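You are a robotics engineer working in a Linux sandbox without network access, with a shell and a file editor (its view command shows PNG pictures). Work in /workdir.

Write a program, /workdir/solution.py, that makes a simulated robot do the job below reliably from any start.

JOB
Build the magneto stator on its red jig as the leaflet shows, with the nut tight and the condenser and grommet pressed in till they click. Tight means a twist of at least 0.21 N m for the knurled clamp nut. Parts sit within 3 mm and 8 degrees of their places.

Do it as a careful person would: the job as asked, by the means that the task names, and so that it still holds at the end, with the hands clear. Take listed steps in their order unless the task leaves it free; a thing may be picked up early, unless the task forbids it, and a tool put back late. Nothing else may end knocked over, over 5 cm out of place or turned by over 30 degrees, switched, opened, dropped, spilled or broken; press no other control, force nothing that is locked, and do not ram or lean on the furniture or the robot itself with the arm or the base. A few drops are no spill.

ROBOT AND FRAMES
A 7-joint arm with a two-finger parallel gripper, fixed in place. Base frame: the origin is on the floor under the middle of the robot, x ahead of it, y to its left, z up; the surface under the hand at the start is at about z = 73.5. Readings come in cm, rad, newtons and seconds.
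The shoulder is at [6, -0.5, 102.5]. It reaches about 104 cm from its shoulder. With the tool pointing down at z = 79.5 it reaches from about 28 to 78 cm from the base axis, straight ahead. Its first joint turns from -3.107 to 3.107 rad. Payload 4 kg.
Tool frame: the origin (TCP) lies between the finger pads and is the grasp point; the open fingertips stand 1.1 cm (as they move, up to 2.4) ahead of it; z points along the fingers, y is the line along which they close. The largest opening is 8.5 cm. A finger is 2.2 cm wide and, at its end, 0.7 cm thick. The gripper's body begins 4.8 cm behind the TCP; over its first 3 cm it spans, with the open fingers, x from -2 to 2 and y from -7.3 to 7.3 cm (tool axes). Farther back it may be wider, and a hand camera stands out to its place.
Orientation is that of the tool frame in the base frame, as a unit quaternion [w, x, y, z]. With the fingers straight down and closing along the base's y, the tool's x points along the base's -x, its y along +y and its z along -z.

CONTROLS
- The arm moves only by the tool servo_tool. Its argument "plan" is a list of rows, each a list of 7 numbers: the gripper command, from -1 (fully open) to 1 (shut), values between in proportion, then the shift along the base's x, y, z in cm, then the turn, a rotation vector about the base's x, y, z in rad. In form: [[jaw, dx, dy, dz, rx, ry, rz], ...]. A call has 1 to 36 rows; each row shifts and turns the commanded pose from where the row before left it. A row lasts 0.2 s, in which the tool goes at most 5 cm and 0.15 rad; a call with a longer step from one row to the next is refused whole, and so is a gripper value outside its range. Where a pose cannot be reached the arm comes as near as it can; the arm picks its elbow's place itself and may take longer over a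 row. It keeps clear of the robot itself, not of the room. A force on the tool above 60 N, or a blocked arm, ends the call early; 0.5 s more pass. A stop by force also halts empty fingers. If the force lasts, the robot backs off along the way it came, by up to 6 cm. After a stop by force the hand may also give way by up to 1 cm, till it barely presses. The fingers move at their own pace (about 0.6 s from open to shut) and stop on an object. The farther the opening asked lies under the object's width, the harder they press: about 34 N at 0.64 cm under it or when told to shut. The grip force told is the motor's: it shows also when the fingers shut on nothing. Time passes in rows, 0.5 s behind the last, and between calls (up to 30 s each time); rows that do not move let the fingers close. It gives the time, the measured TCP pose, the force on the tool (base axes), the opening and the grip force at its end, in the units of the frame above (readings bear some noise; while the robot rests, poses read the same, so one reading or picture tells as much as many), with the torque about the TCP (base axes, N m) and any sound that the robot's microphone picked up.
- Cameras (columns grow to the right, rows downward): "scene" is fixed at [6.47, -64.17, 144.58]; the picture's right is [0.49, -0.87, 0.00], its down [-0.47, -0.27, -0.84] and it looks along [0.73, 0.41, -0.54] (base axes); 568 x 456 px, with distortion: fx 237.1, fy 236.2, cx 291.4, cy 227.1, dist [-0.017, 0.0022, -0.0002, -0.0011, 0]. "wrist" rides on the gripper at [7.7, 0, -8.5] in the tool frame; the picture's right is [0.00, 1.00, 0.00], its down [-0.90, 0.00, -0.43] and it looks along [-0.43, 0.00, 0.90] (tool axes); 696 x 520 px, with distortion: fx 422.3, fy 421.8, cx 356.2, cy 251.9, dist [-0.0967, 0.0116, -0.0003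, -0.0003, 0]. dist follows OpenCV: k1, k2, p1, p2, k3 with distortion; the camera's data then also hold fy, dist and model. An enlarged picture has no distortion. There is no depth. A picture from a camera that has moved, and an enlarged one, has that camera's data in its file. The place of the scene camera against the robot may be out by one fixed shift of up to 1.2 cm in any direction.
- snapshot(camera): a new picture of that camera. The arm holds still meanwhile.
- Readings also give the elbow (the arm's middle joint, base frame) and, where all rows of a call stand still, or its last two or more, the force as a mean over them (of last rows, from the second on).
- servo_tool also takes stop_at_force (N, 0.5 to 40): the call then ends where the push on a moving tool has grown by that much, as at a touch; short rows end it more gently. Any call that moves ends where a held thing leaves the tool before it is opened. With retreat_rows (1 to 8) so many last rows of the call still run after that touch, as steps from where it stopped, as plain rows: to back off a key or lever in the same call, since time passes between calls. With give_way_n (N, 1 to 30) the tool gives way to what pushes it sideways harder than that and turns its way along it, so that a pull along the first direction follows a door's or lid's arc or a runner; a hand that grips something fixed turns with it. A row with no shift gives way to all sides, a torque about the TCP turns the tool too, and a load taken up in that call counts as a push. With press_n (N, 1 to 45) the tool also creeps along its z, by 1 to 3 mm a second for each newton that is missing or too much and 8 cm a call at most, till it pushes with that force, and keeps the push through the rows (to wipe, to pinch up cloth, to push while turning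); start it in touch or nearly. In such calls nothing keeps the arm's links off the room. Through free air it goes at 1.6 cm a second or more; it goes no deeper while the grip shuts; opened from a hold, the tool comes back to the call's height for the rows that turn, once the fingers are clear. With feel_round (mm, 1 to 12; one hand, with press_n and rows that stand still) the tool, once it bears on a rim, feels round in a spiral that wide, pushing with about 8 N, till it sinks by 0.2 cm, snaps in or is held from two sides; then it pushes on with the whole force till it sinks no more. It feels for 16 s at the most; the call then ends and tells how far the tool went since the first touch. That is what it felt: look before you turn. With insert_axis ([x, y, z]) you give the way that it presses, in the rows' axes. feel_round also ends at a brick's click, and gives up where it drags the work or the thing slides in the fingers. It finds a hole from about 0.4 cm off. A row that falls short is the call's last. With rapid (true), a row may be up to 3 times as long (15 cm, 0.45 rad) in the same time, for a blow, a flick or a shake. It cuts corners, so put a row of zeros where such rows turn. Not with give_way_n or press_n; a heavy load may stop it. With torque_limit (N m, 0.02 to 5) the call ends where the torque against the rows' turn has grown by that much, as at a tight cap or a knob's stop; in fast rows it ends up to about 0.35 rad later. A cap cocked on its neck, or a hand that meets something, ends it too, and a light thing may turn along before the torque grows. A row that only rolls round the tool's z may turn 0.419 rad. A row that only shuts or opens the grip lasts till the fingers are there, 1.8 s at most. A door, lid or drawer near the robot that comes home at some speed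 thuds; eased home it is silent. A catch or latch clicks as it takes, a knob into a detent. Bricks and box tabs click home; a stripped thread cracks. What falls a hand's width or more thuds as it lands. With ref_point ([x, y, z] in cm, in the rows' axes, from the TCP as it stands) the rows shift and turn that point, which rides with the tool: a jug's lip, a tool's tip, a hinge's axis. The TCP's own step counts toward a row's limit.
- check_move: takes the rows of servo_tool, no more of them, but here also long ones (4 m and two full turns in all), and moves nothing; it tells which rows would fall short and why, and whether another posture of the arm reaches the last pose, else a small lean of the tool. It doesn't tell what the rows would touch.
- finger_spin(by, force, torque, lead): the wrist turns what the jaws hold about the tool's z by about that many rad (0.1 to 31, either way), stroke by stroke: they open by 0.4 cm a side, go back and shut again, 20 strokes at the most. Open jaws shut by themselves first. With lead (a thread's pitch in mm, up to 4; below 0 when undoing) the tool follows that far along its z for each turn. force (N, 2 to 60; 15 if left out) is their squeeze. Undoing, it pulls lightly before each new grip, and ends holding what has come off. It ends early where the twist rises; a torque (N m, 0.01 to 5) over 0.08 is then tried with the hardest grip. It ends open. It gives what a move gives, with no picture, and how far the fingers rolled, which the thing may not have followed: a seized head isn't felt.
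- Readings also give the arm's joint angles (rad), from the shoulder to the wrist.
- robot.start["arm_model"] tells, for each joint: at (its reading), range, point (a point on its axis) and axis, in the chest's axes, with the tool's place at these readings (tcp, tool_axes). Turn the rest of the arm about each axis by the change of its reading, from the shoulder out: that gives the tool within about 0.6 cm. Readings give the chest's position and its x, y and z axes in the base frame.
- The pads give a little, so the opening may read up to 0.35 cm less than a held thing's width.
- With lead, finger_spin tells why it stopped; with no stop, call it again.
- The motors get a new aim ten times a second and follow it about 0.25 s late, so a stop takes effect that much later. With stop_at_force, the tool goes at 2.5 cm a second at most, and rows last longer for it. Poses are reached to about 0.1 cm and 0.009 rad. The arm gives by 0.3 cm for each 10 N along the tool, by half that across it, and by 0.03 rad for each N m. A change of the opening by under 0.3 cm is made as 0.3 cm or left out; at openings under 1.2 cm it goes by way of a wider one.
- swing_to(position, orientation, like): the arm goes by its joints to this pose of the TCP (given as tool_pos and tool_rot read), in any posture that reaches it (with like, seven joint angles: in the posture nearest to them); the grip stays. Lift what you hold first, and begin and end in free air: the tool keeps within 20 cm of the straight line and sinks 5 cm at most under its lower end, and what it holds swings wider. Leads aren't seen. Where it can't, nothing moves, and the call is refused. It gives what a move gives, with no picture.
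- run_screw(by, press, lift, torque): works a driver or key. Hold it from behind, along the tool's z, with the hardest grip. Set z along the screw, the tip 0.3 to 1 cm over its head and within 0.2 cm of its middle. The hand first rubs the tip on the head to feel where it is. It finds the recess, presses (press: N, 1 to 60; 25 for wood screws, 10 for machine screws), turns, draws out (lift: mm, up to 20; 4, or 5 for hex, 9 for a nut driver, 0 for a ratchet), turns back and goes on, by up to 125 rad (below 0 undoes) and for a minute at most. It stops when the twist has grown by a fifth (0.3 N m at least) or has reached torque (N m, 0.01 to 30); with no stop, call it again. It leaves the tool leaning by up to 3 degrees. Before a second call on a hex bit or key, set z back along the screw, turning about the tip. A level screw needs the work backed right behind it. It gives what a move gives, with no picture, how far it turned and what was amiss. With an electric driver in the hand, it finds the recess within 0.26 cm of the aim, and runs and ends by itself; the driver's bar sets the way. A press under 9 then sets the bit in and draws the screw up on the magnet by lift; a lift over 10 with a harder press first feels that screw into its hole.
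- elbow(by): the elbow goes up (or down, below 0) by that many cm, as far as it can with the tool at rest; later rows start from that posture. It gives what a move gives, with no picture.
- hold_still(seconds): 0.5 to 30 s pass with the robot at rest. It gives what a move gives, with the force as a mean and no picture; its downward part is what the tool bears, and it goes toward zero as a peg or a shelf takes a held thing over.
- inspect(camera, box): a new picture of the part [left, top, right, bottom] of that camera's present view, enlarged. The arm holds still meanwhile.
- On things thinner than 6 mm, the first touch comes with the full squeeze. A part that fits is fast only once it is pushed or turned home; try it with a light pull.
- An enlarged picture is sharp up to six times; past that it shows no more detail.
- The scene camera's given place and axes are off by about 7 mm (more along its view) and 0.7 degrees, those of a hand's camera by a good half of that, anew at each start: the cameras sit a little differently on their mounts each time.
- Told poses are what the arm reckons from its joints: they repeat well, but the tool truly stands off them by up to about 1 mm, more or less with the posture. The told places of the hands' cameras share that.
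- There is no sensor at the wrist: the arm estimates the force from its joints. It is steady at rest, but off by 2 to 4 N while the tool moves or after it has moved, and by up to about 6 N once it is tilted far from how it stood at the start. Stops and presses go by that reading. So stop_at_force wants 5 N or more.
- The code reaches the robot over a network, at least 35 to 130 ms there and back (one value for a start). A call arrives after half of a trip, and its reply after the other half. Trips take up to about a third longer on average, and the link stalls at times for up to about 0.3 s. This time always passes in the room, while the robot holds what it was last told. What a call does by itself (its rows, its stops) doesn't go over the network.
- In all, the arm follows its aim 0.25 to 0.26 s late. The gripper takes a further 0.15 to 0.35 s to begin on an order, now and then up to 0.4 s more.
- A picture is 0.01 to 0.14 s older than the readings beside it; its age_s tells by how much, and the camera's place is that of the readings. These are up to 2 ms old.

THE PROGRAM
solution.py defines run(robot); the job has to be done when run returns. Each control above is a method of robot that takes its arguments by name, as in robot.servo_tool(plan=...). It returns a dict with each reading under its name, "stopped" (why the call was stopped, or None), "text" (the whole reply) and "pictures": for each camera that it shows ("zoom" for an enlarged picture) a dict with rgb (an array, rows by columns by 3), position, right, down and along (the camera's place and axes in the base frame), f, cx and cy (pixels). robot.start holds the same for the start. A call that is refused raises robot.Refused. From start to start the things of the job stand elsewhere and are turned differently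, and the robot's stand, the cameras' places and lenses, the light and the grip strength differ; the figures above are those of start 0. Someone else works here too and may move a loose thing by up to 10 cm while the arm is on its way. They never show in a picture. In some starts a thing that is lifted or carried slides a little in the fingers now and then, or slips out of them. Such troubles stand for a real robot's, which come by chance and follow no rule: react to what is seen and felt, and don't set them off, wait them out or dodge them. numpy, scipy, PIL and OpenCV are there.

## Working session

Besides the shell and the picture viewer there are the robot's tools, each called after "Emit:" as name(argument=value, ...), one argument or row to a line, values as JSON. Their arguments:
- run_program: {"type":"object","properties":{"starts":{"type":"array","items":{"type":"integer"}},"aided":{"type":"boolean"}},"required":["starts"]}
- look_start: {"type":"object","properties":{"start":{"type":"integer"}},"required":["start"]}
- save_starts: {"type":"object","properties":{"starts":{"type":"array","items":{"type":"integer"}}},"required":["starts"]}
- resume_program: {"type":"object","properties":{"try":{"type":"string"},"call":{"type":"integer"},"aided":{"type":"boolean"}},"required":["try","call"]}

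Start 0 reads:
time_s: 0.0
tool_pos: [44.09, -13.01, 106.66]
tool_rot: [0.0, 0.001, 1.0, 0.0]
contact_force: [0.0, 0.0, 0.0]
moment: [0.0, 0.0, 0.0]
grip_width: 8.52
finger_force: 0.0
joint angles: [-0.005, 0.229, 0.421, 1.546, -0.094, 1.388, -2.709]
elbow: [15.79, -0.6, 143.39]
chest position: [0.0, -0.01, 102.49]
chest axes: [[1.0, -0.0002, 0.0], [0.0002, 1.0, 0.0], [0.0, 0.0, 1.0]]
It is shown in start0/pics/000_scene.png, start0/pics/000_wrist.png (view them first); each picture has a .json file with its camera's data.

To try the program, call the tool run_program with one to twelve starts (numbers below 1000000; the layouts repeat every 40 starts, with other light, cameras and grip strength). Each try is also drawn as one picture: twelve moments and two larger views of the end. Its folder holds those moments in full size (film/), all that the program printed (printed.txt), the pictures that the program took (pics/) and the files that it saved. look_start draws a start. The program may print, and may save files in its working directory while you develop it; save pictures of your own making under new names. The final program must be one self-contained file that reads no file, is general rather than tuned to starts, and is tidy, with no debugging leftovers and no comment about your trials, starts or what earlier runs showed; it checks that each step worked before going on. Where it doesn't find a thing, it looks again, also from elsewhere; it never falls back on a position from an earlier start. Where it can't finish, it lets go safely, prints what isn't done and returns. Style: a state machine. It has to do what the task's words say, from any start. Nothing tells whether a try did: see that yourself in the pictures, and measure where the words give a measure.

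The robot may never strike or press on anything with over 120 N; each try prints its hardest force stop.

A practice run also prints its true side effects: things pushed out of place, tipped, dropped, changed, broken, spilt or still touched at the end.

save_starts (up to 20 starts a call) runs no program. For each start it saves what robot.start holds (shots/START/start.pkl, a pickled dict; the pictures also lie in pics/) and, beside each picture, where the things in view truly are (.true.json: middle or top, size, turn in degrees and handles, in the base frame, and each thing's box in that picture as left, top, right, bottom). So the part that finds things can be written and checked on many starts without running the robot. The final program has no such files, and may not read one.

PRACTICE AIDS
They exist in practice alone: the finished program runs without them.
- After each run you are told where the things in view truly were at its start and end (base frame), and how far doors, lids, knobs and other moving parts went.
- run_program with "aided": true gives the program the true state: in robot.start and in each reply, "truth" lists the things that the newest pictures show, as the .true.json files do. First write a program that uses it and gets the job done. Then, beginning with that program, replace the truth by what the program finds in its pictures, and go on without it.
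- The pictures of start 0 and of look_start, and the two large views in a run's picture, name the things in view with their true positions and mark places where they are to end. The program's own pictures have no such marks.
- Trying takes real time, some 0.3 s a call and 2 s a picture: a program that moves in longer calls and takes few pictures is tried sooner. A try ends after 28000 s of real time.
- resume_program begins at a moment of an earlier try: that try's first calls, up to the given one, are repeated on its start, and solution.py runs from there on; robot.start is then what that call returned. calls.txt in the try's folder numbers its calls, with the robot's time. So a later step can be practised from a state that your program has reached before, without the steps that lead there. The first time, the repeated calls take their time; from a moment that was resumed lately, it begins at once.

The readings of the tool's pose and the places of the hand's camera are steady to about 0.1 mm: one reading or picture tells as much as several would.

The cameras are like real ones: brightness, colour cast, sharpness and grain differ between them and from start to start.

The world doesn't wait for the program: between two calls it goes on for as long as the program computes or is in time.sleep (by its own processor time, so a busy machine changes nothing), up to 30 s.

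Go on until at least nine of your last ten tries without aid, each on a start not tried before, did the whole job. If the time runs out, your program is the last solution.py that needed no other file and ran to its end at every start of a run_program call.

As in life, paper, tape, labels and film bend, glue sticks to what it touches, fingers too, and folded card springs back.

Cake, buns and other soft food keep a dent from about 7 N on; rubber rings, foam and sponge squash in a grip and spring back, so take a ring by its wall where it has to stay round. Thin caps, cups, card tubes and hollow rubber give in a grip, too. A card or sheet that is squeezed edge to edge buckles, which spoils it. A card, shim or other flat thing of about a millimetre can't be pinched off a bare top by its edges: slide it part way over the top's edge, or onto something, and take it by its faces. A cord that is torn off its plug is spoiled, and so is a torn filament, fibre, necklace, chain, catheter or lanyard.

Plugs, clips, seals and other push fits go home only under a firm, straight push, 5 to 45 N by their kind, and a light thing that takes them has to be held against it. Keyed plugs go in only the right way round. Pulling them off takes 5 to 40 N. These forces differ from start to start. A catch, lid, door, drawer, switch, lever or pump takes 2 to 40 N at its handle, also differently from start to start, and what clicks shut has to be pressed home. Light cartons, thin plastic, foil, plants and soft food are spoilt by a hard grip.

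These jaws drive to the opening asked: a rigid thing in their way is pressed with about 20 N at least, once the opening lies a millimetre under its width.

```bash
cd /workdir; ls -laR . | head -50; cat start0/pics/*.json; nproc; free -g; python3 -c "import cv2, numpy, scipy; print(cv2.__version__, numpy.__version__, scipy.__version__)"
```

```text
.:
total 16
drwxr-xr-x  4 agent agent 4096 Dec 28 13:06 .
drwxr-xr-x 22 root  root  4096 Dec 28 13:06 ..
drwxr-xr-x  2 agent agent 4096 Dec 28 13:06 pics
drwxr-xr-x  3 agent agent 4096 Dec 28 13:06 start0

./pics:
total 8
drwxr-xr-x 2 agent agent 4096 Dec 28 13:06 .
drwxr-xr-x 4 agent agent 4096 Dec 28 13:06 ..

./start0:
total 12
drwxr-xr-x 3 agent agent 4096 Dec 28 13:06 .
drwxr-xr-x 4 agent agent 4096 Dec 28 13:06 ..
drwxr-xr-x 2 agent agent 4096 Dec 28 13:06 pics

./start0/pics:
total 900
drwxr-xr-x 2 agent agent   4096 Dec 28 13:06 .
drwxr-xr-x 3 agent agent   4096 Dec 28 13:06 ..
-rw-r--r-- 1 agent agent    273 Jan  1  1970 000_scene.json
-rw-r--r-- 1 agent agent 348248 Jan  1  1970 000_scene.png
-rw-r--r-- 1 agent agent    276 Jan  1  1970 000_wrist.json
-rw-r--r-- 1 agent agent 548990 Jan  1  1970 000_wrist.png
{"position": [6.47, -64.17, 144.58], "right": [0.4944, -0.8692, 0.0], "down": [-0.4729, -0.269, -0.8391], "along": [0.7293, 0.4149, -0.544], "f": 237.1, "cx": 291.4, "cy": 227.1, "fy": 236.2, "dist": [-0.017, 0.0022, -0.0002, -0.0011, 0], "model": "radial", "age_s": 0.017}{"position": [36.32, -13.06, 115.14], "right": [-0.0006, 1.0, -0.0006], "down": [0.9027, 0.0008, 0.4302], "along": [0.4302, -0.0003, -0.9027], "f": 422.3, "cx": 356.2, "cy": 251.9, "fy": 421.8, "dist": [-0.0967, 0.0116, -0.0003, -0.0003, 0], "model": "radial", "age_s": 0.017}2
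               total        used        free      shared  buff/cache   available
Mem:               3           0           3           0           0           3
Swap:              0           0           0
4.12.0 2.3.5 1.16.1
```

View /workdir/start0/pics/000_scene.png

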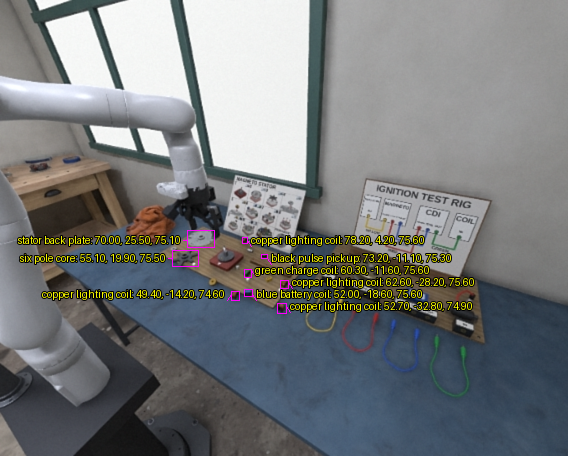

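View /workdir/start0/pics/000_wrist.png

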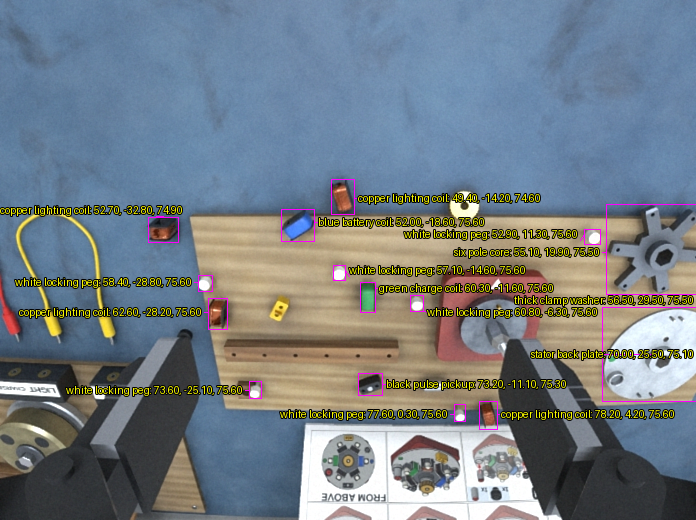

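Emit:
save_starts(
  starts=[0,1,2,3,4,5,6,7,8,9,10,11,12,13,14,15,16,17,18,19],
)

```text
shots/0: start.pkl, pics/000_scene.true.json, pics/000_wrist.true.json
shots/1: start.pkl, pics/000_scene.true.json, pics/000_wrist.true.json
shots/2: start.pkl, pics/000_scene.true.json, pics/000_wrist.true.json
shots/3: start.pkl, pics/000_scene.true.json, pics/000_wrist.true.json
shots/4: start.pkl, pics/000_scene.true.json, pics/000_wrist.true.json
shots/5: start.pkl, pics/000_scene.true.json, pics/000_wrist.true.json
shots/6: start.pkl, pics/000_scene.true.json, pics/000_wrist.true.json
shots/7: start.pkl, pics/000_scene.true.json, pics/000_wrist.true.json
shots/8: start.pkl, pics/000_scene.true.json, pics/000_wrist.true.json
shots/9: start.pkl, pics/000_scene.true.json, pics/000_wrist.true.json
shots/10: start.pkl, pics/000_scene.true.json, pics/000_wrist.true.json
shots/11: start.pkl, pics/000_scene.true.json, pics/000_wrist.true.json
shots/12: start.pkl, pics/000_scene.true.json, pics/000_wrist.true.json
shots/13: start.pkl, pics/000_scene.true.json, pics/000_wrist.true.json
shots/14: start.pkl, pics/000_scene.true.json, pics/000_wrist.true.json
shots/15: start.pkl, pics/000_scene.true.json, pics/000_wrist.true.json
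shots/16: start.pkl, pics/000_scene.true.json, pics/000_wrist.true.json
shots/17: start.pkl, pics/000_scene.true.json, pics/000_wrist.true.json
shots/18: start.pkl, pics/000_scene.true.json, pics/000_wrist.true.json
shots/19: start.pkl, pics/000_scene.true.json, pics/000_wrist.true.json
```

Emit:
look_start(
  start=1,
)

```text
time_s: 0.0
tool_pos: [44.96, -30.51, 105.31]
tool_rot: [0.0, 0.0, 1.0, 0.0]
contact_force: [0.0, 0.0, 0.0]
moment: [0.0, 0.0, 0.0]
grip_width: 8.51
finger_force: 0.0
joint angles: [-0.412, 0.463, 0.426, 1.264, -0.187, 1.454, -2.321]
elbow: [23.19, -8.21, 140.01]
chest position: [-0.01, -0.0, 102.49]
chest axes: [[1.0, -0.0002, 0.0], [0.0002, 1.0, 0.0], [0.0, 0.0, 1.0]]
pictures: runs/002_start1/pics/000_scene.png, runs/002_start1/pics/000_wrist.png
```

```bash
cd /workdir; ls shots/0 shots/0/pics; cat shots/0/pics/000_wrist.true.json; echo; cat shots/0/pics/000_scene.true.json; python3 -c "
import pickle
d=pickle.load(open('shots/0/start.pkl','rb'))
for k,v in d.items():
    if k!='pictures': print(k,':',v)
    else:
        for c,p in v.items(): print(c,{a:(b if a!='rgb' else b.shape) for a,b in p.items()})
"
```

```text
shots/0:
pics
start.pkl

shots/0/pics:
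000_scene.json
000_scene.png
000_scene.true.json
000_wrist.json
000_wrist.png
000_wrist.true.json
{"time_s": 0.0, "things": [{"name": "stator back plate", "centre": [70.0, 25.5, 75.1], "size": [14.4, 14.4, 1.2], "yaw": -90.0, "tilt": 0, "foot_top_z": [74.5, 75.7], "box": [602, 307, 713, 401]}, {"name": "six pole core", "centre": [55.1, 19.9, 75.5], "size": [11.0, 10.1, 2.0], "yaw": 85.0, "tilt": 0, "foot_top_z": [74.5, 76.5], "box": [606, 204, 702, 294]}, {"name": "thick clamp washer", "centre": [56.5, 29.5, 75.5], "size": [2.8, 2.8, 0.4], "yaw": -90.0, "tilt": 0, "foot_top_z": [75.3, 75.7], "box": [718, 253, 732, 276]}, {"name": "green charge coil", "centre": [60.3, -11.6, 75.6], "size": [1.5, 2.8, 2.2], "yaw": -90.0, "tilt": 0, "foot_top_z": [74.5, 76.7], "box": [360, 282, 375, 312]}, {"name": "white locking peg", "centre": [57.1, -14.6, 75.6], "size": [1.2, 1.2, 2.2], "yaw": -150.0, "tilt": 0, "foot_top_z": [74.5, 76.7], "box": [333, 265, 345, 280]}, {"name": "copper lighting coil", "centre": [49.4, -14.2, 74.6], "size": [1.5, 2.8, 2.2], "yaw": 106.0, "tilt": 0, "foot_top_z": [73.5, 75.7], "box": [331, 179, 354, 214]}, {"name": "white locking peg", "centre": [52.9, 11.3, 75.6], "size": [1.2, 1.2, 2.2], "yaw": -145.0, "tilt": 0, "foot_top_z": [74.5, 76.7], "box": [584, 229, 600, 244]}, {"name": "copper lighting coil", "centre": [52.7, -32.8, 74.9], "size": [1.5, 2.8, 2.2], "yaw": 176.0, "tilt": 90, "foot_top_z": [73.5, 76.3], "box": [148, 217, 178, 242]}, {"name": "white locking peg", "centre": [60.8, -6.3, 75.6], "size": [1.2, 1.2, 2.2], "yaw": 53.0, "tilt": 0, "foot_top_z": [74.5, 76.7], "box": [410, 295, 423, 311]}, {"name": "blue battery coil", "centre": [52.0, -18.6, 75.6], "size": [1.5, 2.8, 2.2], "yaw": 33.0, "tilt": 0, "foot_top_z": [74.5, 76.7], "box": [281, 209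, 314, 241]}, {"name": "white locking peg", "centre": [77.6, 0.3, 75.6], "size": [1.2, 1.2, 2.2], "yaw": 168.0, "tilt": 0, "foot_top_z": [74.5, 76.7], "box": [454, 404, 465, 421]}, {"name": "copper lighting coil", "centre": [78.2, 4.2, 75.6], "size": [1.5, 2.8, 2.2], "yaw": -74.0, "tilt": 0, "foot_top_z": [74.5, 76.7], "box": [479, 401, 497, 429]}, {"name": "white locking peg", "centre": [73.6, -25.1, 75.6], "size": [1.2, 1.2, 2.2], "yaw": 35.0, "tilt": 0, "foot_top_z": [74.5, 76.7], "box": [249, 381, 261, 398]}, {"name": "copper lighting coil", "centre": [62.6, -28.2, 75.6], "size": [1.5, 2.8, 2.2], "yaw": 83.0, "tilt": 0, "foot_top_z": [74.5, 76.7], "box": [208, 298, 227, 329]}, {"name": "white locking peg", "centre": [58.4, -28.8, 75.6], "size": [1.2, 1.2, 2.2], "yaw": -10.0, "tilt": 0, "foot_top_z": [74.5, 76.7], "box": [198, 275, 212, 291]}, {"name": "black pulse pickup", "centre": [73.2, -11.1, 75.3], "size": [2.8, 1.3, 1.5], "yaw": -65.0, "tilt": 0, "foot_top_z": [74.5, 76.0], "box": [358, 373, 382, 395]}]}
{"time_s": 0.0, "things": [{"name": "stator back plate", "centre": [70.0, 25.5, 75.1], "size": [14.4, 14.4, 1.2], "yaw": -90.0, "tilt": 0, "foot_top_z": [74.5, 75.7], "box": [187, 230, 214, 247]}, {"name": "six pole core", "centre": [55.1, 19.9, 75.5], "size": [11.0, 10.1, 2.0], "yaw": 85.0, "tilt": 0, "foot_top_z": [74.5, 76.5], "box": [172, 250, 198, 266]}, {"name": "thick clamp washer", "centre": [56.5, 29.5, 75.5], "size": [2.8, 2.8, 0.4], "yaw": -90.0, "tilt": 0, "foot_top_z": [75.3, 75.7]}, {"name": "green charge coil", "centre": [60.3, -11.6, 75.6], "size": [1.5, 2.8, 2.2], "yaw": -90.0, "tilt": 0, "foot_top_z": [74.5, 76.7], "box": [244, 269, 251, 277]}, {"name": "white locking peg", "centre": [57.1, -14.6, 75.6], "size": [1.2, 1.2, 2.2], "yaw": -150.0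, "tilt": 0, "foot_top_z": [74.5, 76.7]}, {"name": "copper lighting coil", "centre": [49.4, -14.2, 74.6], "size": [1.5, 2.8, 2.2], "yaw": 106.0, "tilt": 0, "foot_top_z": [73.5, 75.7], "box": [231, 291, 239, 300]}, {"name": "white locking peg", "centre": [52.9, 11.3, 75.6], "size": [1.2, 1.2, 2.2], "yaw": -145.0, "tilt": 0, "foot_top_z": [74.5, 76.7]}, {"name": "copper lighting coil", "centre": [52.7, -32.8, 74.9], "size": [1.5, 2.8, 2.2], "yaw": 176.0, "tilt": 90, "foot_top_z": [73.5, 76.3], "box": [277, 303, 286, 313]}, {"name": "white locking peg", "centre": [60.8, -6.3, 75.6], "size": [1.2, 1.2, 2.2], "yaw": 53.0, "tilt": 0, "foot_top_z": [74.5, 76.7]}, {"name": "blue battery coil", "centre": [52.0, -18.6, 75.6], "size": [1.5, 2.8, 2.2], "yaw": 33.0, "tilt": 0, "foot_top_z": [74.5, 76.7], "box": [244, 289, 252, 296]}, {"name": "white locking peg", "centre": [77.6, 0.3, 75.6], "size": [1.2, 1.2, 2.2], "yaw": 168.0, "tilt": 0, "foot_top_z": [74.5, 76.7]}, {"name": "copper lighting coil", "centre": [78.2, 4.2, 75.6], "size": [1.5, 2.8, 2.2], "yaw": -74.0, "tilt": 0, "foot_top_z": [74.5, 76.7], "box": [242, 237, 247, 243]}, {"name": "white locking peg", "centre": [73.6, -25.1, 75.6], "size": [1.2, 1.2, 2.2], "yaw": 35.0, "tilt": 0, "foot_top_z": [74.5, 76.7]}, {"name": "copper lighting coil", "centre": [62.6, -28.2, 75.6], "size": [1.5, 2.8, 2.2], "yaw": 83.0, "tilt": 0, "foot_top_z": [74.5, 76.7], "box": [280, 280, 288, 288]}, {"name": "white locking peg", "centre": [58.4, -28.8, 75.6], "size": [1.2, 1.2, 2.2], "yaw": -10.0, "tilt": 0, "foot_top_z": [74.5, 76.7]}, {"name": "black pulse pickup", "centre": [73.2, -11.1, 75.3], "size": [2.8, 1.3, 1.5], "yaw": -65.0, "tilt": 0, "foot_top_z": [74.5, 76.0], "box": [261, 254, 267, 258]}]}stopped : None
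text : time_s: 0.0
tool_pos: [44.09, -13.01, 106.66]
tool_rot: [0.0, 0.001, 1.0, 0.0]
contact_force: [0.0, 0.0, 0.0]
moment: [0.0, 0.0, 0.0]
grip_width: 8.52
finger_force: 0.0
joint angles: [-0.005, 0.229, 0.421, 1.546, -0.094, 1.388, -2.709]
elbow: [15.79, -0.6, 143.39]
chest position: [0.0, -0.01, 102.49]
chest axes: [[1.0, -0.0002, 0.0], [0.0002, 1.0, 0.0], [0.0, 0.0, 1.0]]
time_s : 0.0
tool_pos : [44.09, -13.01, 106.66]
tool_rot : [0.0, 0.001, 1.0, 0.0]
contact_force : [0.0, 0.0, 0.0]
moment : [0.0, 0.0, 0.0]
grip_width : 8.52
finger_force : 0.0
joint angles : [-0.005, 0.229, 0.421, 1.546, -0.094, 1.388, -2.709]
elbow : [15.79, -0.6, 143.39]
chest position : [0.0, -0.01, 102.49]
chest axes : [[1.0, -0.0002, 0.0], [0.0002, 1.0, 0.0], [0.0, 0.0, 1.0]]
scene {'position': array([  6.47, -64.17, 144.58]), 'right': array([ 0.4944, -0.8692,  0.    ]), 'down': array([-0.4729, -0.269 , -0.8391]), 'along': array([ 0.7293,  0.4149, -0.544 ]), 'f': 237.1, 'cx': 291.4, 'cy': 227.1, 'fy': 236.2, 'dist': array([-0.017 ,  0.0022, -0.0002, -0.0011,  0.    ]), 'model': 'radial', 'age_s': 0.017, 'rgb': (456, 568, 3)}
wrist {'position': array([ 36.32, -13.06, 115.14]), 'right': array([-6.e-04,  1.e+00, -6.e-04]), 'down': array([9.027e-01, 8.000e-04, 4.302e-01]), 'along': array([ 4.302e-01, -3.000e-04, -9.027e-01]), 'f': 422.3, 'cx': 356.2, 'cy': 251.9, 'fy': 421.8, 'dist': array([-0.0967,  0.0116, -0.0003, -0.0003,  0.    ]), 'model': 'radial', 'age_s': 0.017, 'rgb': (520, 696, 3)}
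arm_model : {'at': [-0.00489, 0.22846, 0.4208, 1.54636, -0.0939, 1.38719, -2.7091], 'range': [[-3.05433, 3.05433], [-2.19911, 2.19911], [-3.05433, 3.05433], [0.03491, 2.53073], [-3.05433, 3.05433], [-2.04204, 2.04204], [-3.05433, 3.05433]], 'point': [[6.0, 0.0, -12.84], [6.0, -0.54, 0.0], [10.76, -1.2, 20.49], [15.78, -0.64, 40.92], [34.63, -8.66, 37.05], [44.09, -13.02, 35.12], [44.1, -13.01, 18.37]], 'axis': [[0.0, 0.0, 1.0], [0.0049, 1.0, 0.0], [-0.2265, 0.0011, -0.974], [0.4024, 0.9108, -0.0925], [-0.8923, 0.4128, 0.1828], [0.4198, 0.9076, -0.0003], [0.0003, 0.0002, 1.0]], 'slides': [False, False, False, False, False, False, False], 'tcp': [44.09, -13.01, 4.17], 'tool_axes': [[-1.0, 0.0009, 0.0003], [0.0009, 1.0, -0.0002], [-0.0003, -0.0002, -1.0]]}
```

View /workdir/runs/002_start1/pics/000_wrist.png

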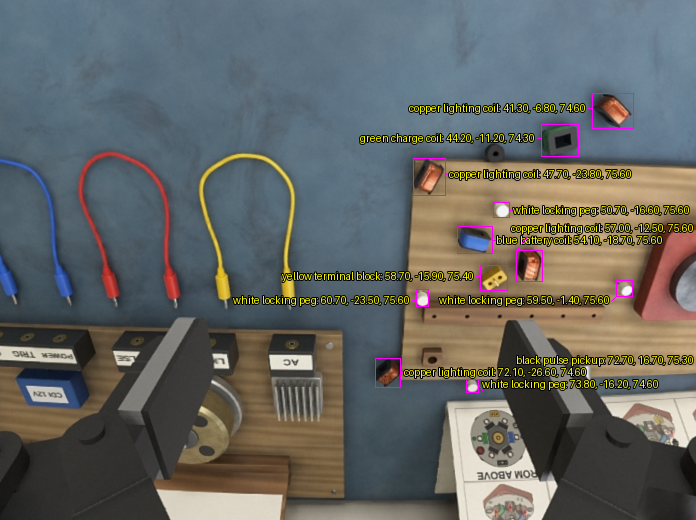

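View /workdir/runs/002_start1/pics/000_scene.png

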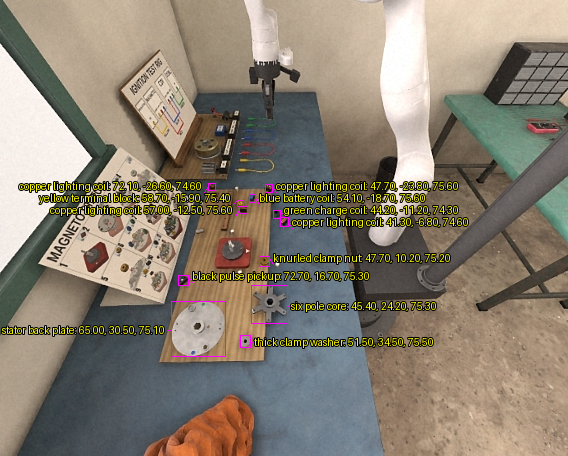

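Emit:
save_starts(
  starts=[20,21,22,23,24,25,26,27,28,29,30,31,32,33,34,35,36,37,38,39],
)

```text
shots/20: start.pkl, pics/000_scene.true.json, pics/000_wrist.true.json
shots/21: start.pkl, pics/000_scene.true.json, pics/000_wrist.true.json
shots/22: start.pkl, pics/000_scene.true.json, pics/000_wrist.true.json
shots/23: start.pkl, pics/000_scene.true.json, pics/000_wrist.true.json
shots/24: start.pkl, pics/000_scene.true.json, pics/000_wrist.true.json
shots/25: start.pkl, pics/000_scene.true.json, pics/000_wrist.true.json
shots/26: start.pkl, pics/000_scene.true.json, pics/000_wrist.true.json
shots/27: start.pkl, pics/000_scene.true.json, pics/000_wrist.true.json
shots/28: start.pkl, pics/000_scene.true.json, pics/000_wrist.true.json
shots/29: start.pkl, pics/000_scene.true.json, pics/000_wrist.true.json
shots/30: start.pkl, pics/000_scene.true.json, pics/000_wrist.true.json
shots/31: start.pkl, pics/000_scene.true.json, pics/000_wrist.true.json
shots/32: start.pkl, pics/000_scene.true.json, pics/000_wrist.true.json
shots/33: start.pkl, pics/000_scene.true.json, pics/000_wrist.true.json
shots/34: start.pkl, pics/000_scene.true.json, pics/000_wrist.true.json
shots/35: start.pkl, pics/000_scene.true.json, pics/000_wrist.true.json
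shots/36: start.pkl, pics/000_scene.true.json, pics/000_wrist.true.json
shots/37: start.pkl, pics/000_scene.true.json, pics/000_wrist.true.json
shots/38: start.pkl, pics/000_scene.true.json, pics/000_wrist.true.json
shots/39: start.pkl, pics/000_scene.true.json, pics/000_wrist.true.json
```

```bash
cd /workdir; cat > tab.py <<'E'
import json,pickle,collections
allk=collections.defaultdict(list)
for s in range(40):
    th={}
    for c in ('scene','wrist'):
        for t in json.load(open(f'shots/{s}/pics/000_{c}.true.json'))['things']:
            th[(t['name'],tuple(t['centre']))]=t
    d=pickle.load(open(f'shots/{s}/start.pkl','rb'))
    print(s,d['tool_pos'],d['tool_rot'],d['chest position'],d['pictures']['scene']['position'],len(th), d['pictures']['wrist']['f'],d['pictures']['wrist']['rgb'].shape)
    for t in th.values(): allk[t['name']].append((s,t))
for k,v in allk.items():
    print(k,len(v),set(tuple(t['size']) for s,t in v),collections.Counter((t['tilt'],round(t['foot_top_z'][1]-t['foot_top_z'][0],1)) for s,t in v), set(kk for s,t in v for kk in t))
E
python3 tab.py
```

```text
0 [44.09, -13.01, 106.66] [0.0, 0.001, 1.0, 0.0] [0.0, -0.01, 102.49] [  6.47 -64.17 144.58] 16 422.3 (520, 696, 3)
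1 [44.96, -30.51, 105.31] [0.0, 0.0, 1.0, 0.0] [-0.01, -0.0, 102.49] [ 39.96  48.78 144.08] 16 422.3 (520, 696, 3)
2 [45.95, -0.77, 104.63] [-0.001, 0.0, 1.0, 0.0] [-0.02, 0.0, 102.5] [  6.4   49.89 144.23] 16 422.3 (520, 696, 3)
3 [40.36, 17.79, 100.74] [0.0, 0.001, 1.0, 0.0] [0.0, 0.0, 102.47] [ 22.59 -63.45 128.53] 16 422.3 (520, 696, 3)
4 [31.27, 33.76, 103.04] [0.0, 0.001, 1.0, 0.0] [-0.0, -0.0, 102.48] [ 22.99 -63.78 144.42] 16 422.3 (520, 696, 3)
5 [43.45, 20.5, 108.34] [0.001, 0.001, 1.0, 0.001] [0.0, -0.01, 102.46] [ 40.51 -63.46 128.48] 16 422.3 (520, 696, 3)
6 [45.71, -4.95, 104.39] [0.0, 0.0, 1.0, 0.0] [-0.0, -0.02, 102.48] [ 22.79  48.73 128.33] 16 422.3 (520, 696, 3)
7 [36.59, 37.6, 102.44] [0.0, 0.0, 1.0, 0.0] [-0.0, -0.02, 102.47] [  5.76 -48.41 128.7 ] 16 422.3 (520, 696, 3)
8 [51.07, -17.36, 102.69] [0.0, 0.0, 1.0, 0.0] [-0.01, -0.01, 102.49] [ 39.86  48.91 143.99] 16 422.3 (520, 696, 3)
9 [48.48, -14.51, 100.92] [0.001, 0.002, 1.0, 0.001] [-0.02, 0.01, 102.47] [  6.19  49.06 128.36] 16 422.3 (520, 696, 3)
10 [43.0, 4.78, 107.62] [0.002, 0.0, 1.0, 0.0] [-0.01, 0.0, 102.49] [ 40.07  63.39 128.47] 16 422.3 (520, 696, 3)
11 [44.98, 30.38, 106.27] [0.0, 0.0, 1.0, -0.001] [-0.02, 0.0, 102.49] [  5.94  63.46 128.77] 16 422.3 (520, 696, 3)
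12 [36.01, 30.09, 106.51] [0.0, 0.0, 1.0, 0.0] [-0.0, 0.01, 102.47] [  5.78 -63.34 144.84] 16 422.3 (520, 696, 3)
13 [43.23, -31.52, 99.29] [-0.001, 0.0, 1.0, -0.001] [-0.01, 0.01, 102.48] [  6.17  48.95 144.41] 16 422.3 (520, 696, 3)
14 [46.6, -28.02, 101.86] [0.001, 0.001, 1.0, 0.0] [0.02, -0.01, 102.46] [ 22.36  48.49 144.38] 16 422.3 (520, 696, 3)
15 [40.77, 20.39, 109.2] [0.001, 0.0, 1.0, 0.001] [-0.01, 0.0, 102.49] [  6.32  63.86 128.66] 16 422.3 (520, 696, 3)
16 [50.54, -19.88, 101.07] [0.0, 0.0, 1.0, 0.0] [0.01, -0.02, 102.47] [ 40.95  63.71 128.45] 16 422.3 (520, 696, 3)
17 [45.64, 6.09, 108.99] [0.001, 0.003, 1.0, 0.001] [-0.0, 0.01, 102.47] [ 21.71 -63.26 144.71] 16 422.3 (520, 696, 3)
18 [45.09, -23.94, 106.61] [0.0, 0.0, 1.0, 0.0] [-0.01, -0.0, 102.48] [ 40.47  48.73 144.18] 16 422.3 (520, 696, 3)
19 [29.98, -36.21, 104.51] [0.0, 0.001, 1.0, 0.0] [-0.01, -0.0, 102.49] [ 22.6   63.47 128.51] 16 422.3 (520, 696, 3)
20 [41.64, 10.97, 109.42] [0.001, 0.0, 1.0, 0.001] [0.0, 0.01, 102.47] [ 22.75  63.65 144.38] 16 422.3 (520, 696, 3)
21 [26.12, 37.85, 102.5] [0.0, 0.0, 1.0, 0.0] [0.0, 0.01, 102.49] [ 22.59 -63.13 129.21] 16 422.3 (520, 696, 3)
22 [28.63, 31.24, 99.25] [0.0, 0.0, 1.0, 0.0] [0.0, -0.0, 102.47] [ 40.23  49.03 127.93] 16 422.3 (520, 696, 3)
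23 [52.47, 14.14, 100.71] [0.0, 0.0, 1.0, 0.0] [0.0, -0.01, 102.46] [  6.47 -49.15 128.58] 16 422.3 (520, 696, 3)
24 [49.04, -23.42, 106.59] [0.0, 0.0, 1.0, 0.0] [-0.01, 0.0, 102.47] [ 22.32 -48.61 128.25] 16 422.3 (520, 696, 3)
25 [37.14, -30.49, 102.51] [-0.001, 0.0, 1.0, 0.001] [0.02, -0.01, 102.5] [  5.84  48.63 128.46] 16 422.3 (520, 696, 3)
26 [45.28, 7.95, 103.54] [0.0, 0.0, 1.0, 0.0] [0.0, 0.0, 102.49] [  6.26  49.31 128.26] 16 422.3 (520, 696, 3)
27 [45.81, -29.24, 103.51] [0.0, 0.0, 1.0, 0.0] [0.0, -0.01, 102.48] [  6.65 -49.61 128.6 ] 16 422.3 (520, 696, 3)
28 [53.68, -8.33, 101.28] [-0.001, 0.0, 1.0, 0.0] [-0.01, 0.0, 102.48] [  6.46  64.64 144.33] 16 422.3 (520, 696, 3)
29 [40.38, 24.26, 110.1] [0.0, -0.002, 1.0, -0.002] [0.01, 0.0, 102.48] [  6.25 -48.61 128.9 ] 16 422.3 (520, 696, 3)
30 [50.34, -5.02, 107.42] [0.0, 0.001, 1.0, 0.0] [-0.0, 0.0, 102.48] [ 22.34  63.47 128.41] 16 422.3 (520, 696, 3)
31 [49.04, -5.4, 100.16] [0.001, -0.001, 1.0, 0.0] [0.01, -0.01, 102.47] [ 23.19  48.84 128.53] 16 422.3 (520, 696, 3)
32 [32.04, 29.98, 101.06] [0.0, -0.001, 1.0, -0.001] [0.0, -0.0, 102.46] [  6.38 -64.25 128.4 ] 16 422.3 (520, 696, 3)
33 [42.56, -17.27, 109.05] [0.0, 0.0, 1.0, 0.0] [0.01, -0.01, 102.47] [ 39.59 -64.21 143.87] 16 422.3 (520, 696, 3)
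34 [42.47, -32.59, 107.4] [-0.001, 0.0, 1.0, 0.0] [0.0, -0.01, 102.48] [  6.28  49.26 144.31] 16 422.3 (520, 696, 3)
35 [26.8, 32.53, 109.14] [0.001, -0.002, 1.0, 0.001] [0.0, -0.01, 102.47] [ 39.96  48.7  128.14] 16 422.3 (520, 696, 3)
36 [45.97, -2.46, 108.62] [0.001, 0.001, 1.0, 0.0] [0.0, 0.01, 102.47] [ 22.9   48.68 128.45] 16 422.3 (520, 696, 3)
37 [45.94, -2.27, 108.34] [0.001, 0.0, 1.0, 0.0] [-0.01, -0.02, 102.48] [  6.11  48.76 128.53] 16 422.3 (520, 696, 3)
38 [53.02, -11.8, 102.97] [0.0, 0.0, 1.0, 0.0] [0.01, -0.0, 102.48] [ 22.95 -63.42 128.86] 16 422.3 (520, 696, 3)
39 [46.42, -29.39, 101.31] [0.0, 0.0, 1.0, 0.0] [0.02, -0.02, 102.48] [  6.6   48.95 129.06] 16 422.3 (520, 696, 3)
stator back plate 40 {(14.4, 14.4, 1.2)} Counter({(0, 1.2): 40}) {'foot_top_z', 'centre', 'size', 'yaw', 'tilt', 'box', 'name'}
six pole core 40 {(11.0, 10.1, 2.0)} Counter({(0, 2.0): 20, (6, 3.3): 2, (6, 3.5): 2, (7, 3.6): 2, (10, 4.4): 1, (9, 4.3): 1, (9, 3.8): 1, (7, 3.7): 1, (11, 4.2): 1, (10, 4.6): 1, (8, 3.8): 1, (9, 3.7): 1, (6, 3.0): 1, (10, 4.2): 1, (7, 3.4): 1, (6, 3.6): 1, (6, 3.2): 1, (7, 3.8): 1}) {'foot_top_z', 'centre', 'size', 'yaw', 'tilt', 'box', 'name'}
thick clamp washer 40 {(2.8, 2.8, 0.4)} Counter({(0, 0.4): 40}) {'foot_top_z', 'centre', 'size', 'yaw', 'tilt', 'box', 'name'}
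green charge coil 40 {(1.5, 2.8, 2.2)} Counter({(0, 2.2): 37, (90, 1.5): 3}) {'foot_top_z', 'centre', 'size', 'yaw', 'tilt', 'box', 'name'}
white locking peg 210 {(1.2, 1.2, 2.2)} Counter({(0, 2.2): 204, (90, 1.6): 3, (180, 2.2): 2, (90, 1.2): 1}) {'foot_top_z', 'centre', 'size', 'yaw', 'tilt', 'box', 'name'}
copper lighting coil 160 {(1.5, 2.8, 2.2)} Counter({(0, 2.2): 135, (90, 1.5): 18, (90, 2.8): 5, (26, 3.3): 1, (45, 3.6): 1}) {'foot_top_z', 'centre', 'size', 'yaw', 'tilt', 'box', 'name'}
blue battery coil 40 {(1.5, 2.8, 2.2)} Counter({(0, 2.2): 36, (90, 1.5): 3, (26, 3.2): 1}) {'foot_top_z', 'centre', 'size', 'yaw', 'tilt', 'box', 'name'}
black pulse pickup 40 {(2.8, 1.3, 1.5)} Counter({(0, 1.5): 36, (90, 1.3): 2, (28, 2.7): 1, (34, 2.9): 1}) {'foot_top_z', 'centre', 'size', 'yaw', 'tilt', 'box', 'name'}
yellow terminal block 16 {(2.4, 1.3, 1.9)} Counter({(0, 1.9): 15, (90, 2.4): 1}) {'foot_top_z', 'centre', 'size', 'yaw', 'tilt', 'box', 'name'}
knurled clamp nut 9 {(3.0, 3.0, 1.4)} Counter({(0, 1.4): 9}) {'foot_top_z', 'centre', 'size', 'yaw', 'tilt', 'box', 'name'}
silver condenser 4 {(1.5, 1.5, 3.0)} Counter({(90, 1.5): 3, (90, 2.0): 1}) {'foot_top_z', 'centre', 'size', 'yaw', 'tilt', 'box', 'name'}
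black cable grommet 1 {(1.7, 1.7, 1.6)} Counter({(0, 1.5): 1}) {'foot_top_z', 'centre', 'size', 'yaw', 'tilt', 'name'}
```

```bash
cd /workdir; cat > mont.py <<'E'
import pickle,sys,numpy as np,cv2
def mont(ims,cols,scale=1):
    ims=[cv2.resize(i,None,fx=scale,fy=scale,interpolation=cv2.INTER_AREA if scale<1 else cv2.INTER_CUBIC) for i in ims]
    h=max(i.shape[0] for i in ims);w=max(i.shape[1] for i in ims)
    rows=(len(ims)+cols-1)//cols
    M=np.zeros((rows*h,cols*w,3),np.uint8)
    for k,i in enumerate(ims):
        if i.ndim==2: i=cv2.cvtColor(i,cv2.COLOR_GRAY2BGR)
        M[k//cols*h:k//cols*h+i.shape[0],k%cols*w:k%cols*w+i.shape[1]]=i
    return M
if __name__=='__main__':
    out=sys.argv[1];cols=int(sys.argv[2]);sc=float(sys.argv[3])
    cv2.imwrite(out,mont([cv2.imread(f) for f in sys.argv[4:]],cols,sc))
E
mkdir -p v; python3 mont.py v/a.png 3 0.9 shots/{2,3,6,10,17,23}/pics/000_wrist.png; python3 mont.py v/b.png 3 1 shots/{2,3,6,10,17,23}/pics/000_scene.png
cat > solution.py <<'E'
import numpy as np
from scipy.spatial.transform import Rotation as Rot
def R_of(r):
    q=r['tool_rot']; return Rot.from_quat([q[1],q[2],q[3],q[0]])
DOWN=Rot.from_quat([0,1,0,0])
def run(robot):
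    st=robot.start
    cur=[np.array(st['tool_pos']),R_of(st)]
    def go(p,R,jaw=-1):
        p=np.array(p,float)
        d=p-cur[0]; rv=(R*cur[1].inv()).as_rotvec()
        n=int(max(np.linalg.norm(d)/4.5,np.linalg.norm(rv)/0.14))+1
        while n>0:
            pass
            break
        rows=[[jaw,*(d/n),*(rv/n)]]*n
        r=robot.servo_tool(plan=[list(map(float,x)) for x in rows])
        cur[0]=p;cur[1]=R
        print(r['text'])
        return r
    R=Rot.from_euler('y',-25,degrees=True)*DOWN
    r=go([62,5,100],R)
    r=robot.snapshot(camera='wrist')
    print(r['text'])
    for b in ([0,0,348,260],[348,0,696,260],[174,130,522,390]):
        r=robot.inspect(camera='wrist',box=b)
        print(r['text']); print({k:(v if k!='rgb' else v.shape) for k,v in r['pictures']['zoom'].items()})
E
```

```text
(no output)
```

View /workdir/v/a.png

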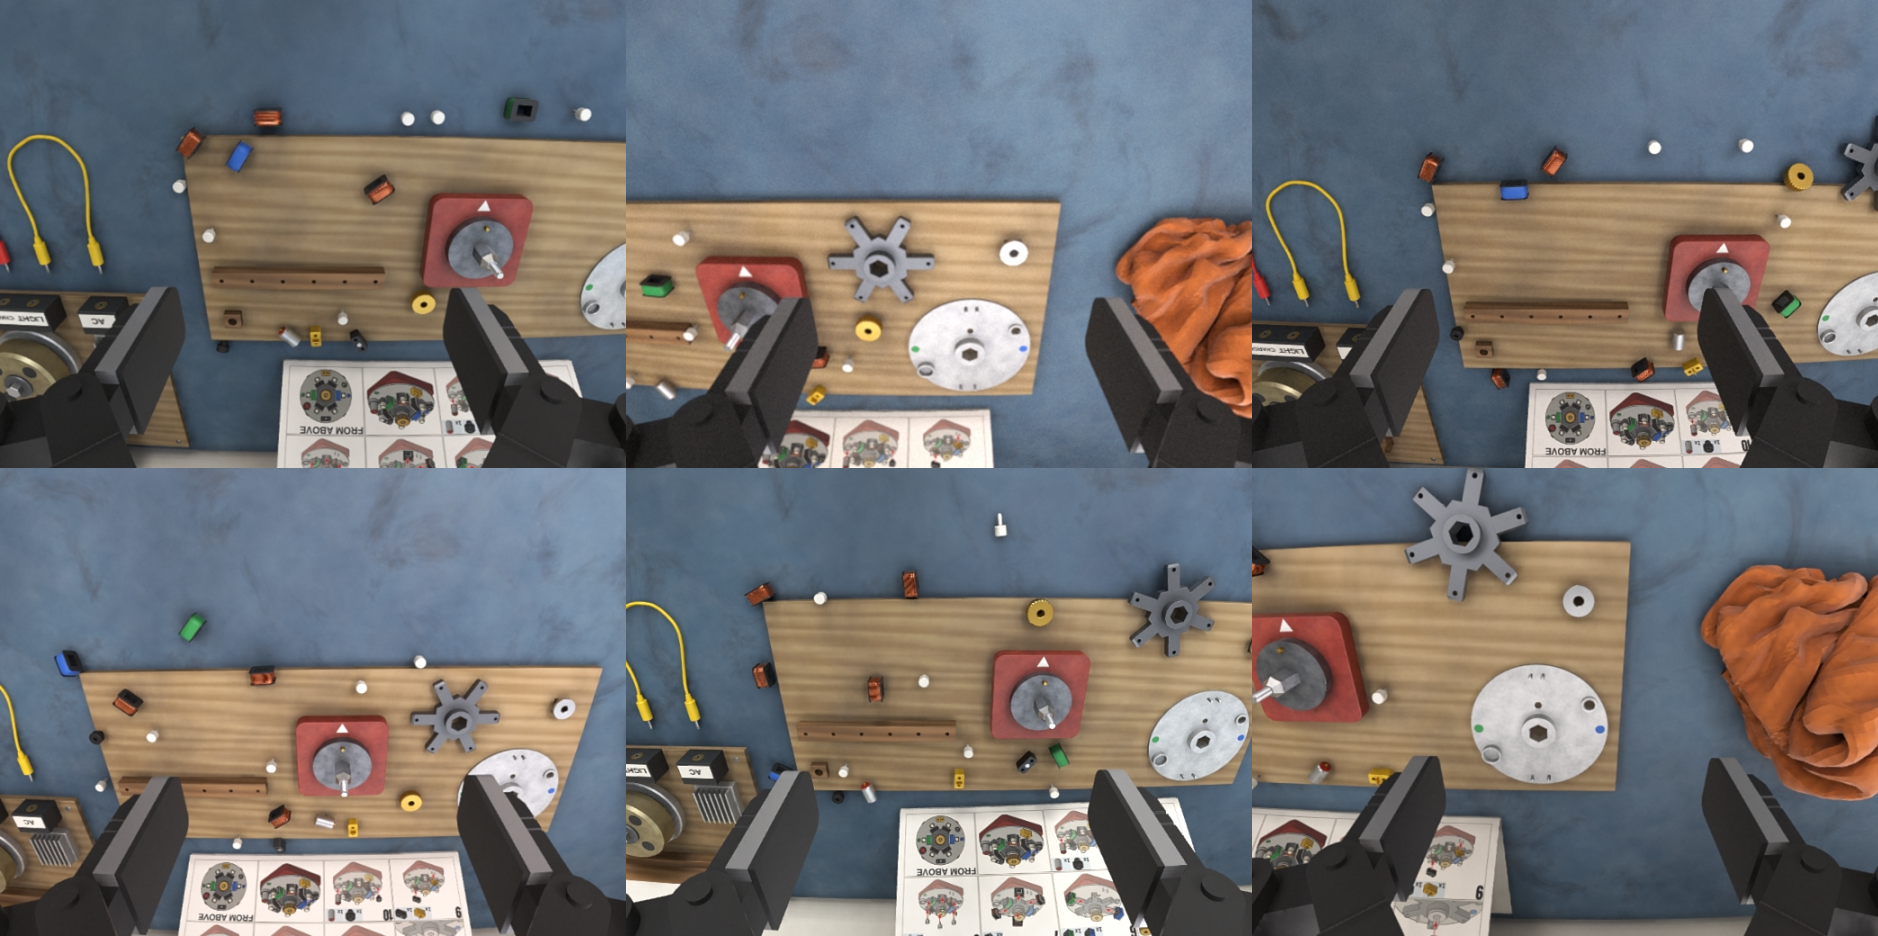

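View /workdir/v/b.png

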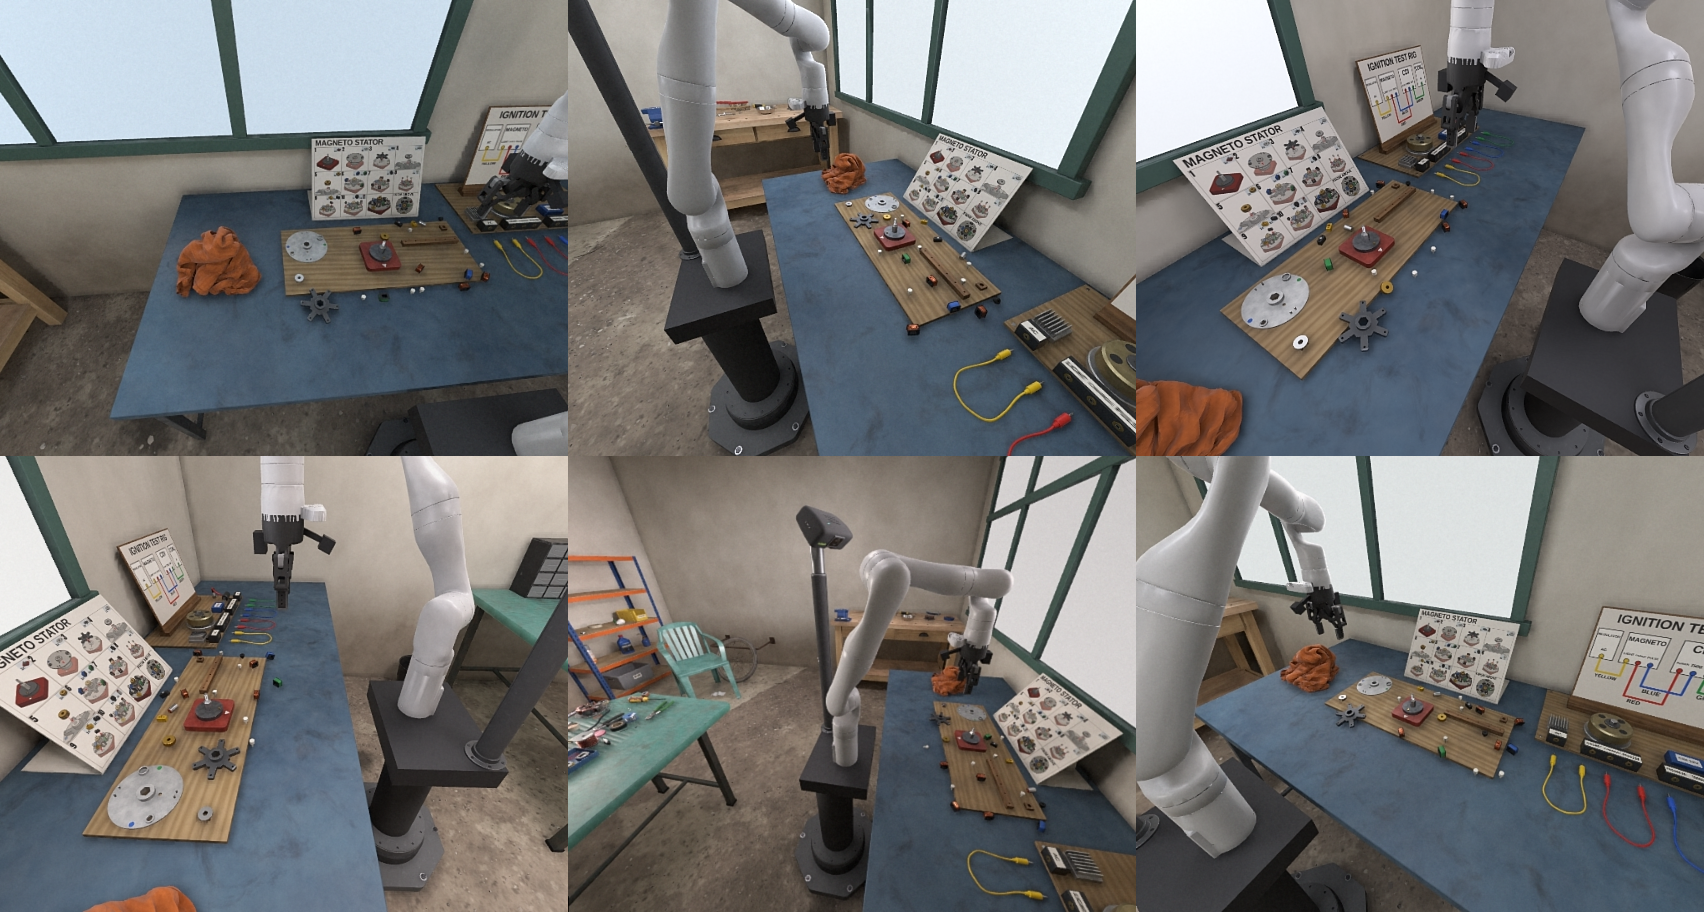

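Emit:
run_program(
  starts=[0],
  aided=true,
)

```text
start 0: the program ran to its end; ended at 2 s after 5 calls; force stops 0; side effects: none; picture: runs/004_start0/film.png
truly, at the start (base frame, cm): stator back plate middle [70.0, 25.5, 75.1], turned -90.0 degrees; six pole core middle [55.1, 19.9, 75.5], turned 85.0 degrees; thick clamp washer middle [56.5, 29.5, 75.5], turned -90.0 degrees; green charge coil middle [60.3, -11.6, 75.6], turned -90.0 degrees; white locking peg middle [57.1, -14.6, 75.6], turned -150.0 degrees; copper lighting coil middle [49.4, -14.2, 74.6], turned 106.0 degrees; white locking peg middle [52.9, 11.3, 75.6], turned -145.0 degrees; copper lighting coil middle [52.7, -32.8, 74.9], turned 176.0 degrees; white locking peg middle [60.8, -6.3, 75.6], turned 53.0 degrees; blue battery coil middle [52.0, -18.6, 75.6], turned 33.0 degrees; white locking peg middle [77.6, 0.3, 75.6], turned 168.0 degrees; copper lighting coil middle [78.2, 4.2, 75.6], turned -74.0 degrees; white locking peg middle [73.6, -25.1, 75.6], turned 35.0 degrees; copper lighting coil middle [62.6, -28.2, 75.6], turned 83.0 degrees; white locking peg middle [58.4, -28.8, 75.6], turned -10.0 degrees; black pulse pickup middle [73.2, -11.1, 75.3], turned -65.0 degrees
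truly, at the end (base frame, cm): stator back plate middle [70.0, 25.5, 75.1], turned -90.0 degrees; six pole core middle [55.1, 19.9, 75.5], turned 85.0 degrees; green charge coil middle [60.3, -11.6, 75.6], turned -90.0 degrees; copper lighting coil middle [49.4, -14.2, 74.6], turned 106.0 degrees; copper lighting coil middle [52.7, -32.8, 74.9], turned 176.0 degrees; white locking peg middle [60.8, -6.3, 75.6], turned 53.0 degrees; blue battery coil middle [52.0, -18.6, 75.6], turned 33.0 degrees; white locking peg middle [77.6, 0.3, 75.6], turned 168.0 degrees; copper lighting coil middle [78.2, 4.2, 75.6], turned -74.0 degrees; white locking peg middle [73.6, -25.1, 75.6], turned 35.0 degrees; copper lighting coil middle [62.6, -28.2, 75.6], turned 83.0 degrees; black pulse pickup middle [73.2, -11.1, 75.3], turned -65.0 degrees; yellow terminal block middle [62.1, -21.3, 75.4], turned -28.0 degrees; knurled clamp nut middle [50.3, -2.1, 74.5], turned -139.0 degrees; silver condenser middle [73.2, -3.1, 75.3], turned 159.0 degrees; red stator jig middle [63.0, 2.0, 78.6], turned -90.0 degrees
time_s: 2.0
tool_pos: [61.95, 4.97, 99.95]
tool_rot: [0.214, -0.002, 0.977, 0.0]
contact_force: [0.1, -0.3, -0.6]
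moment: [-0.14, 0.04, -0.12]
grip_width: 8.52
finger_force: 0.0
joint angles: [0.452, 0.38, 0.475, 1.67, -0.239, 0.705, -3.033]
elbow: [20.59, 6.39, 141.39]
joints allow a turn about the tool's z of: [0.698, -6.283]
chest position: [0.0, -0.01, 102.49]
chest axes: [[1.0, 0.0001, 0.0], [-0.0001, 1.0, 0.0001], [0.0, -0.0001, 1.0]]
taken
1.78 times; it has an f, cx and cy of its own
{'position': array([ 51.35,   4.9 , 104.45]), 'right': array([-5.5e-03,  1.0e+00,  7.0e-04]), 'down': array([0.6391, 0.0031, 0.7691]), 'along': array([ 0.7691,  0.0047, -0.6391]), 'f': 749.9, 'cx': 709.5, 'cy': 501.5, 'age_s': 0.027, 'rgb': (517, 696, 3)}
1.79 times; it has an f, cx and cy of its own
{'position': array([ 51.34,   4.91, 104.45]), 'right': array([-5.5e-03,  1.0e+00,  8.0e-04]), 'down': array([0.6391, 0.0029, 0.7691]), 'along': array([ 0.7691,  0.0048, -0.6391]), 'f': 754.0, 'cx': 17.1, 'cy': 501.4, 'age_s': 0.03, 'rgb': (517, 696, 3)}
1.93 times; it has an f, cx and cy of its own
{'position': array([ 51.34,   4.89, 104.45]), 'right': array([-5.3e-03,  1.0e+00,  7.0e-04]), 'down': array([0.639 , 0.0029, 0.7692]), 'along': array([ 0.7692,  0.0046, -0.639 ]), 'f': 816.1, 'cx': 364.6, 'cy': 241.9, 'age_s': 0.034, 'rgb': (517, 696, 3)}
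```

```bash
cd /workdir; ls runs/004_start0 runs/004_start0/pics; cat runs/004_start0/calls.txt; cat runs/004_start0/printed.txt | head -30; python3 mont.py v/a.png 2 1 runs/004_start0/pics/*.png
```

```text
runs/004_start0:
calls.txt
film
film.png
pics
printed.txt
solution.py

runs/004_start0/pics:
000_scene.json
000_scene.png
000_wrist.json
000_wrist.png
002_wrist.json
002_wrist.png
003_zoom.json
003_zoom.png
004_zoom.json
004_zoom.png
005_zoom.json
005_zoom.png
1 2.0 s servo_tool
2 2.0 s snapshot
3 2.1 s inspect
4 2.1 s inspect
5 2.2 s inspect
time_s: 2.0
tool_pos: [61.95, 4.97, 99.95]
tool_rot: [0.214, -0.002, 0.977, 0.0]
contact_force: [0.1, -0.3, -0.6]
moment: [-0.14, 0.04, -0.12]
grip_width: 8.52
finger_force: 0.0
joint angles: [0.452, 0.38, 0.475, 1.67, -0.239, 0.705, -3.033]
elbow: [20.59, 6.39, 141.39]
joints allow a turn about the tool's z of: [0.698, -6.283]
chest position: [0.0, -0.01, 102.49]
chest axes: [[1.0, 0.0001, 0.0], [-0.0001, 1.0, 0.0001], [0.0, -0.0001, 1.0]]
taken
1.78 times; it has an f, cx and cy of its own
{'position': array([ 51.35,   4.9 , 104.45]), 'right': array([-5.5e-03,  1.0e+00,  7.0e-04]), 'down': array([0.6391, 0.0031, 0.7691]), 'along': array([ 0.7691,  0.0047, -0.6391]), 'f': 749.9, 'cx': 709.5, 'cy': 501.5, 'age_s': 0.027, 'rgb': (517, 696, 3)}
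1.79 times; it has an f, cx and cy of its own
{'position': array([ 51.34,   4.91, 104.45]), 'right': array([-5.5e-03,  1.0e+00,  8.0e-04]), 'down': array([0.6391, 0.0029, 0.7691]), 'along': array([ 0.7691,  0.0048, -0.6391]), 'f': 754.0, 'cx': 17.1, 'cy': 501.4, 'age_s': 0.03, 'rgb': (517, 696, 3)}
1.93 times; it has an f, cx and cy of its own
{'position': array([ 51.34,   4.89, 104.45]), 'right': array([-5.3e-03,  1.0e+00,  7.0e-04]), 'down': array([0.639 , 0.0029, 0.7692]), 'along': array([ 0.7692,  0.0046, -0.639 ]), 'f': 816.1, 'cx': 364.6, 'cy': 241.9, 'age_s': 0.034, 'rgb': (517, 696, 3)}
```

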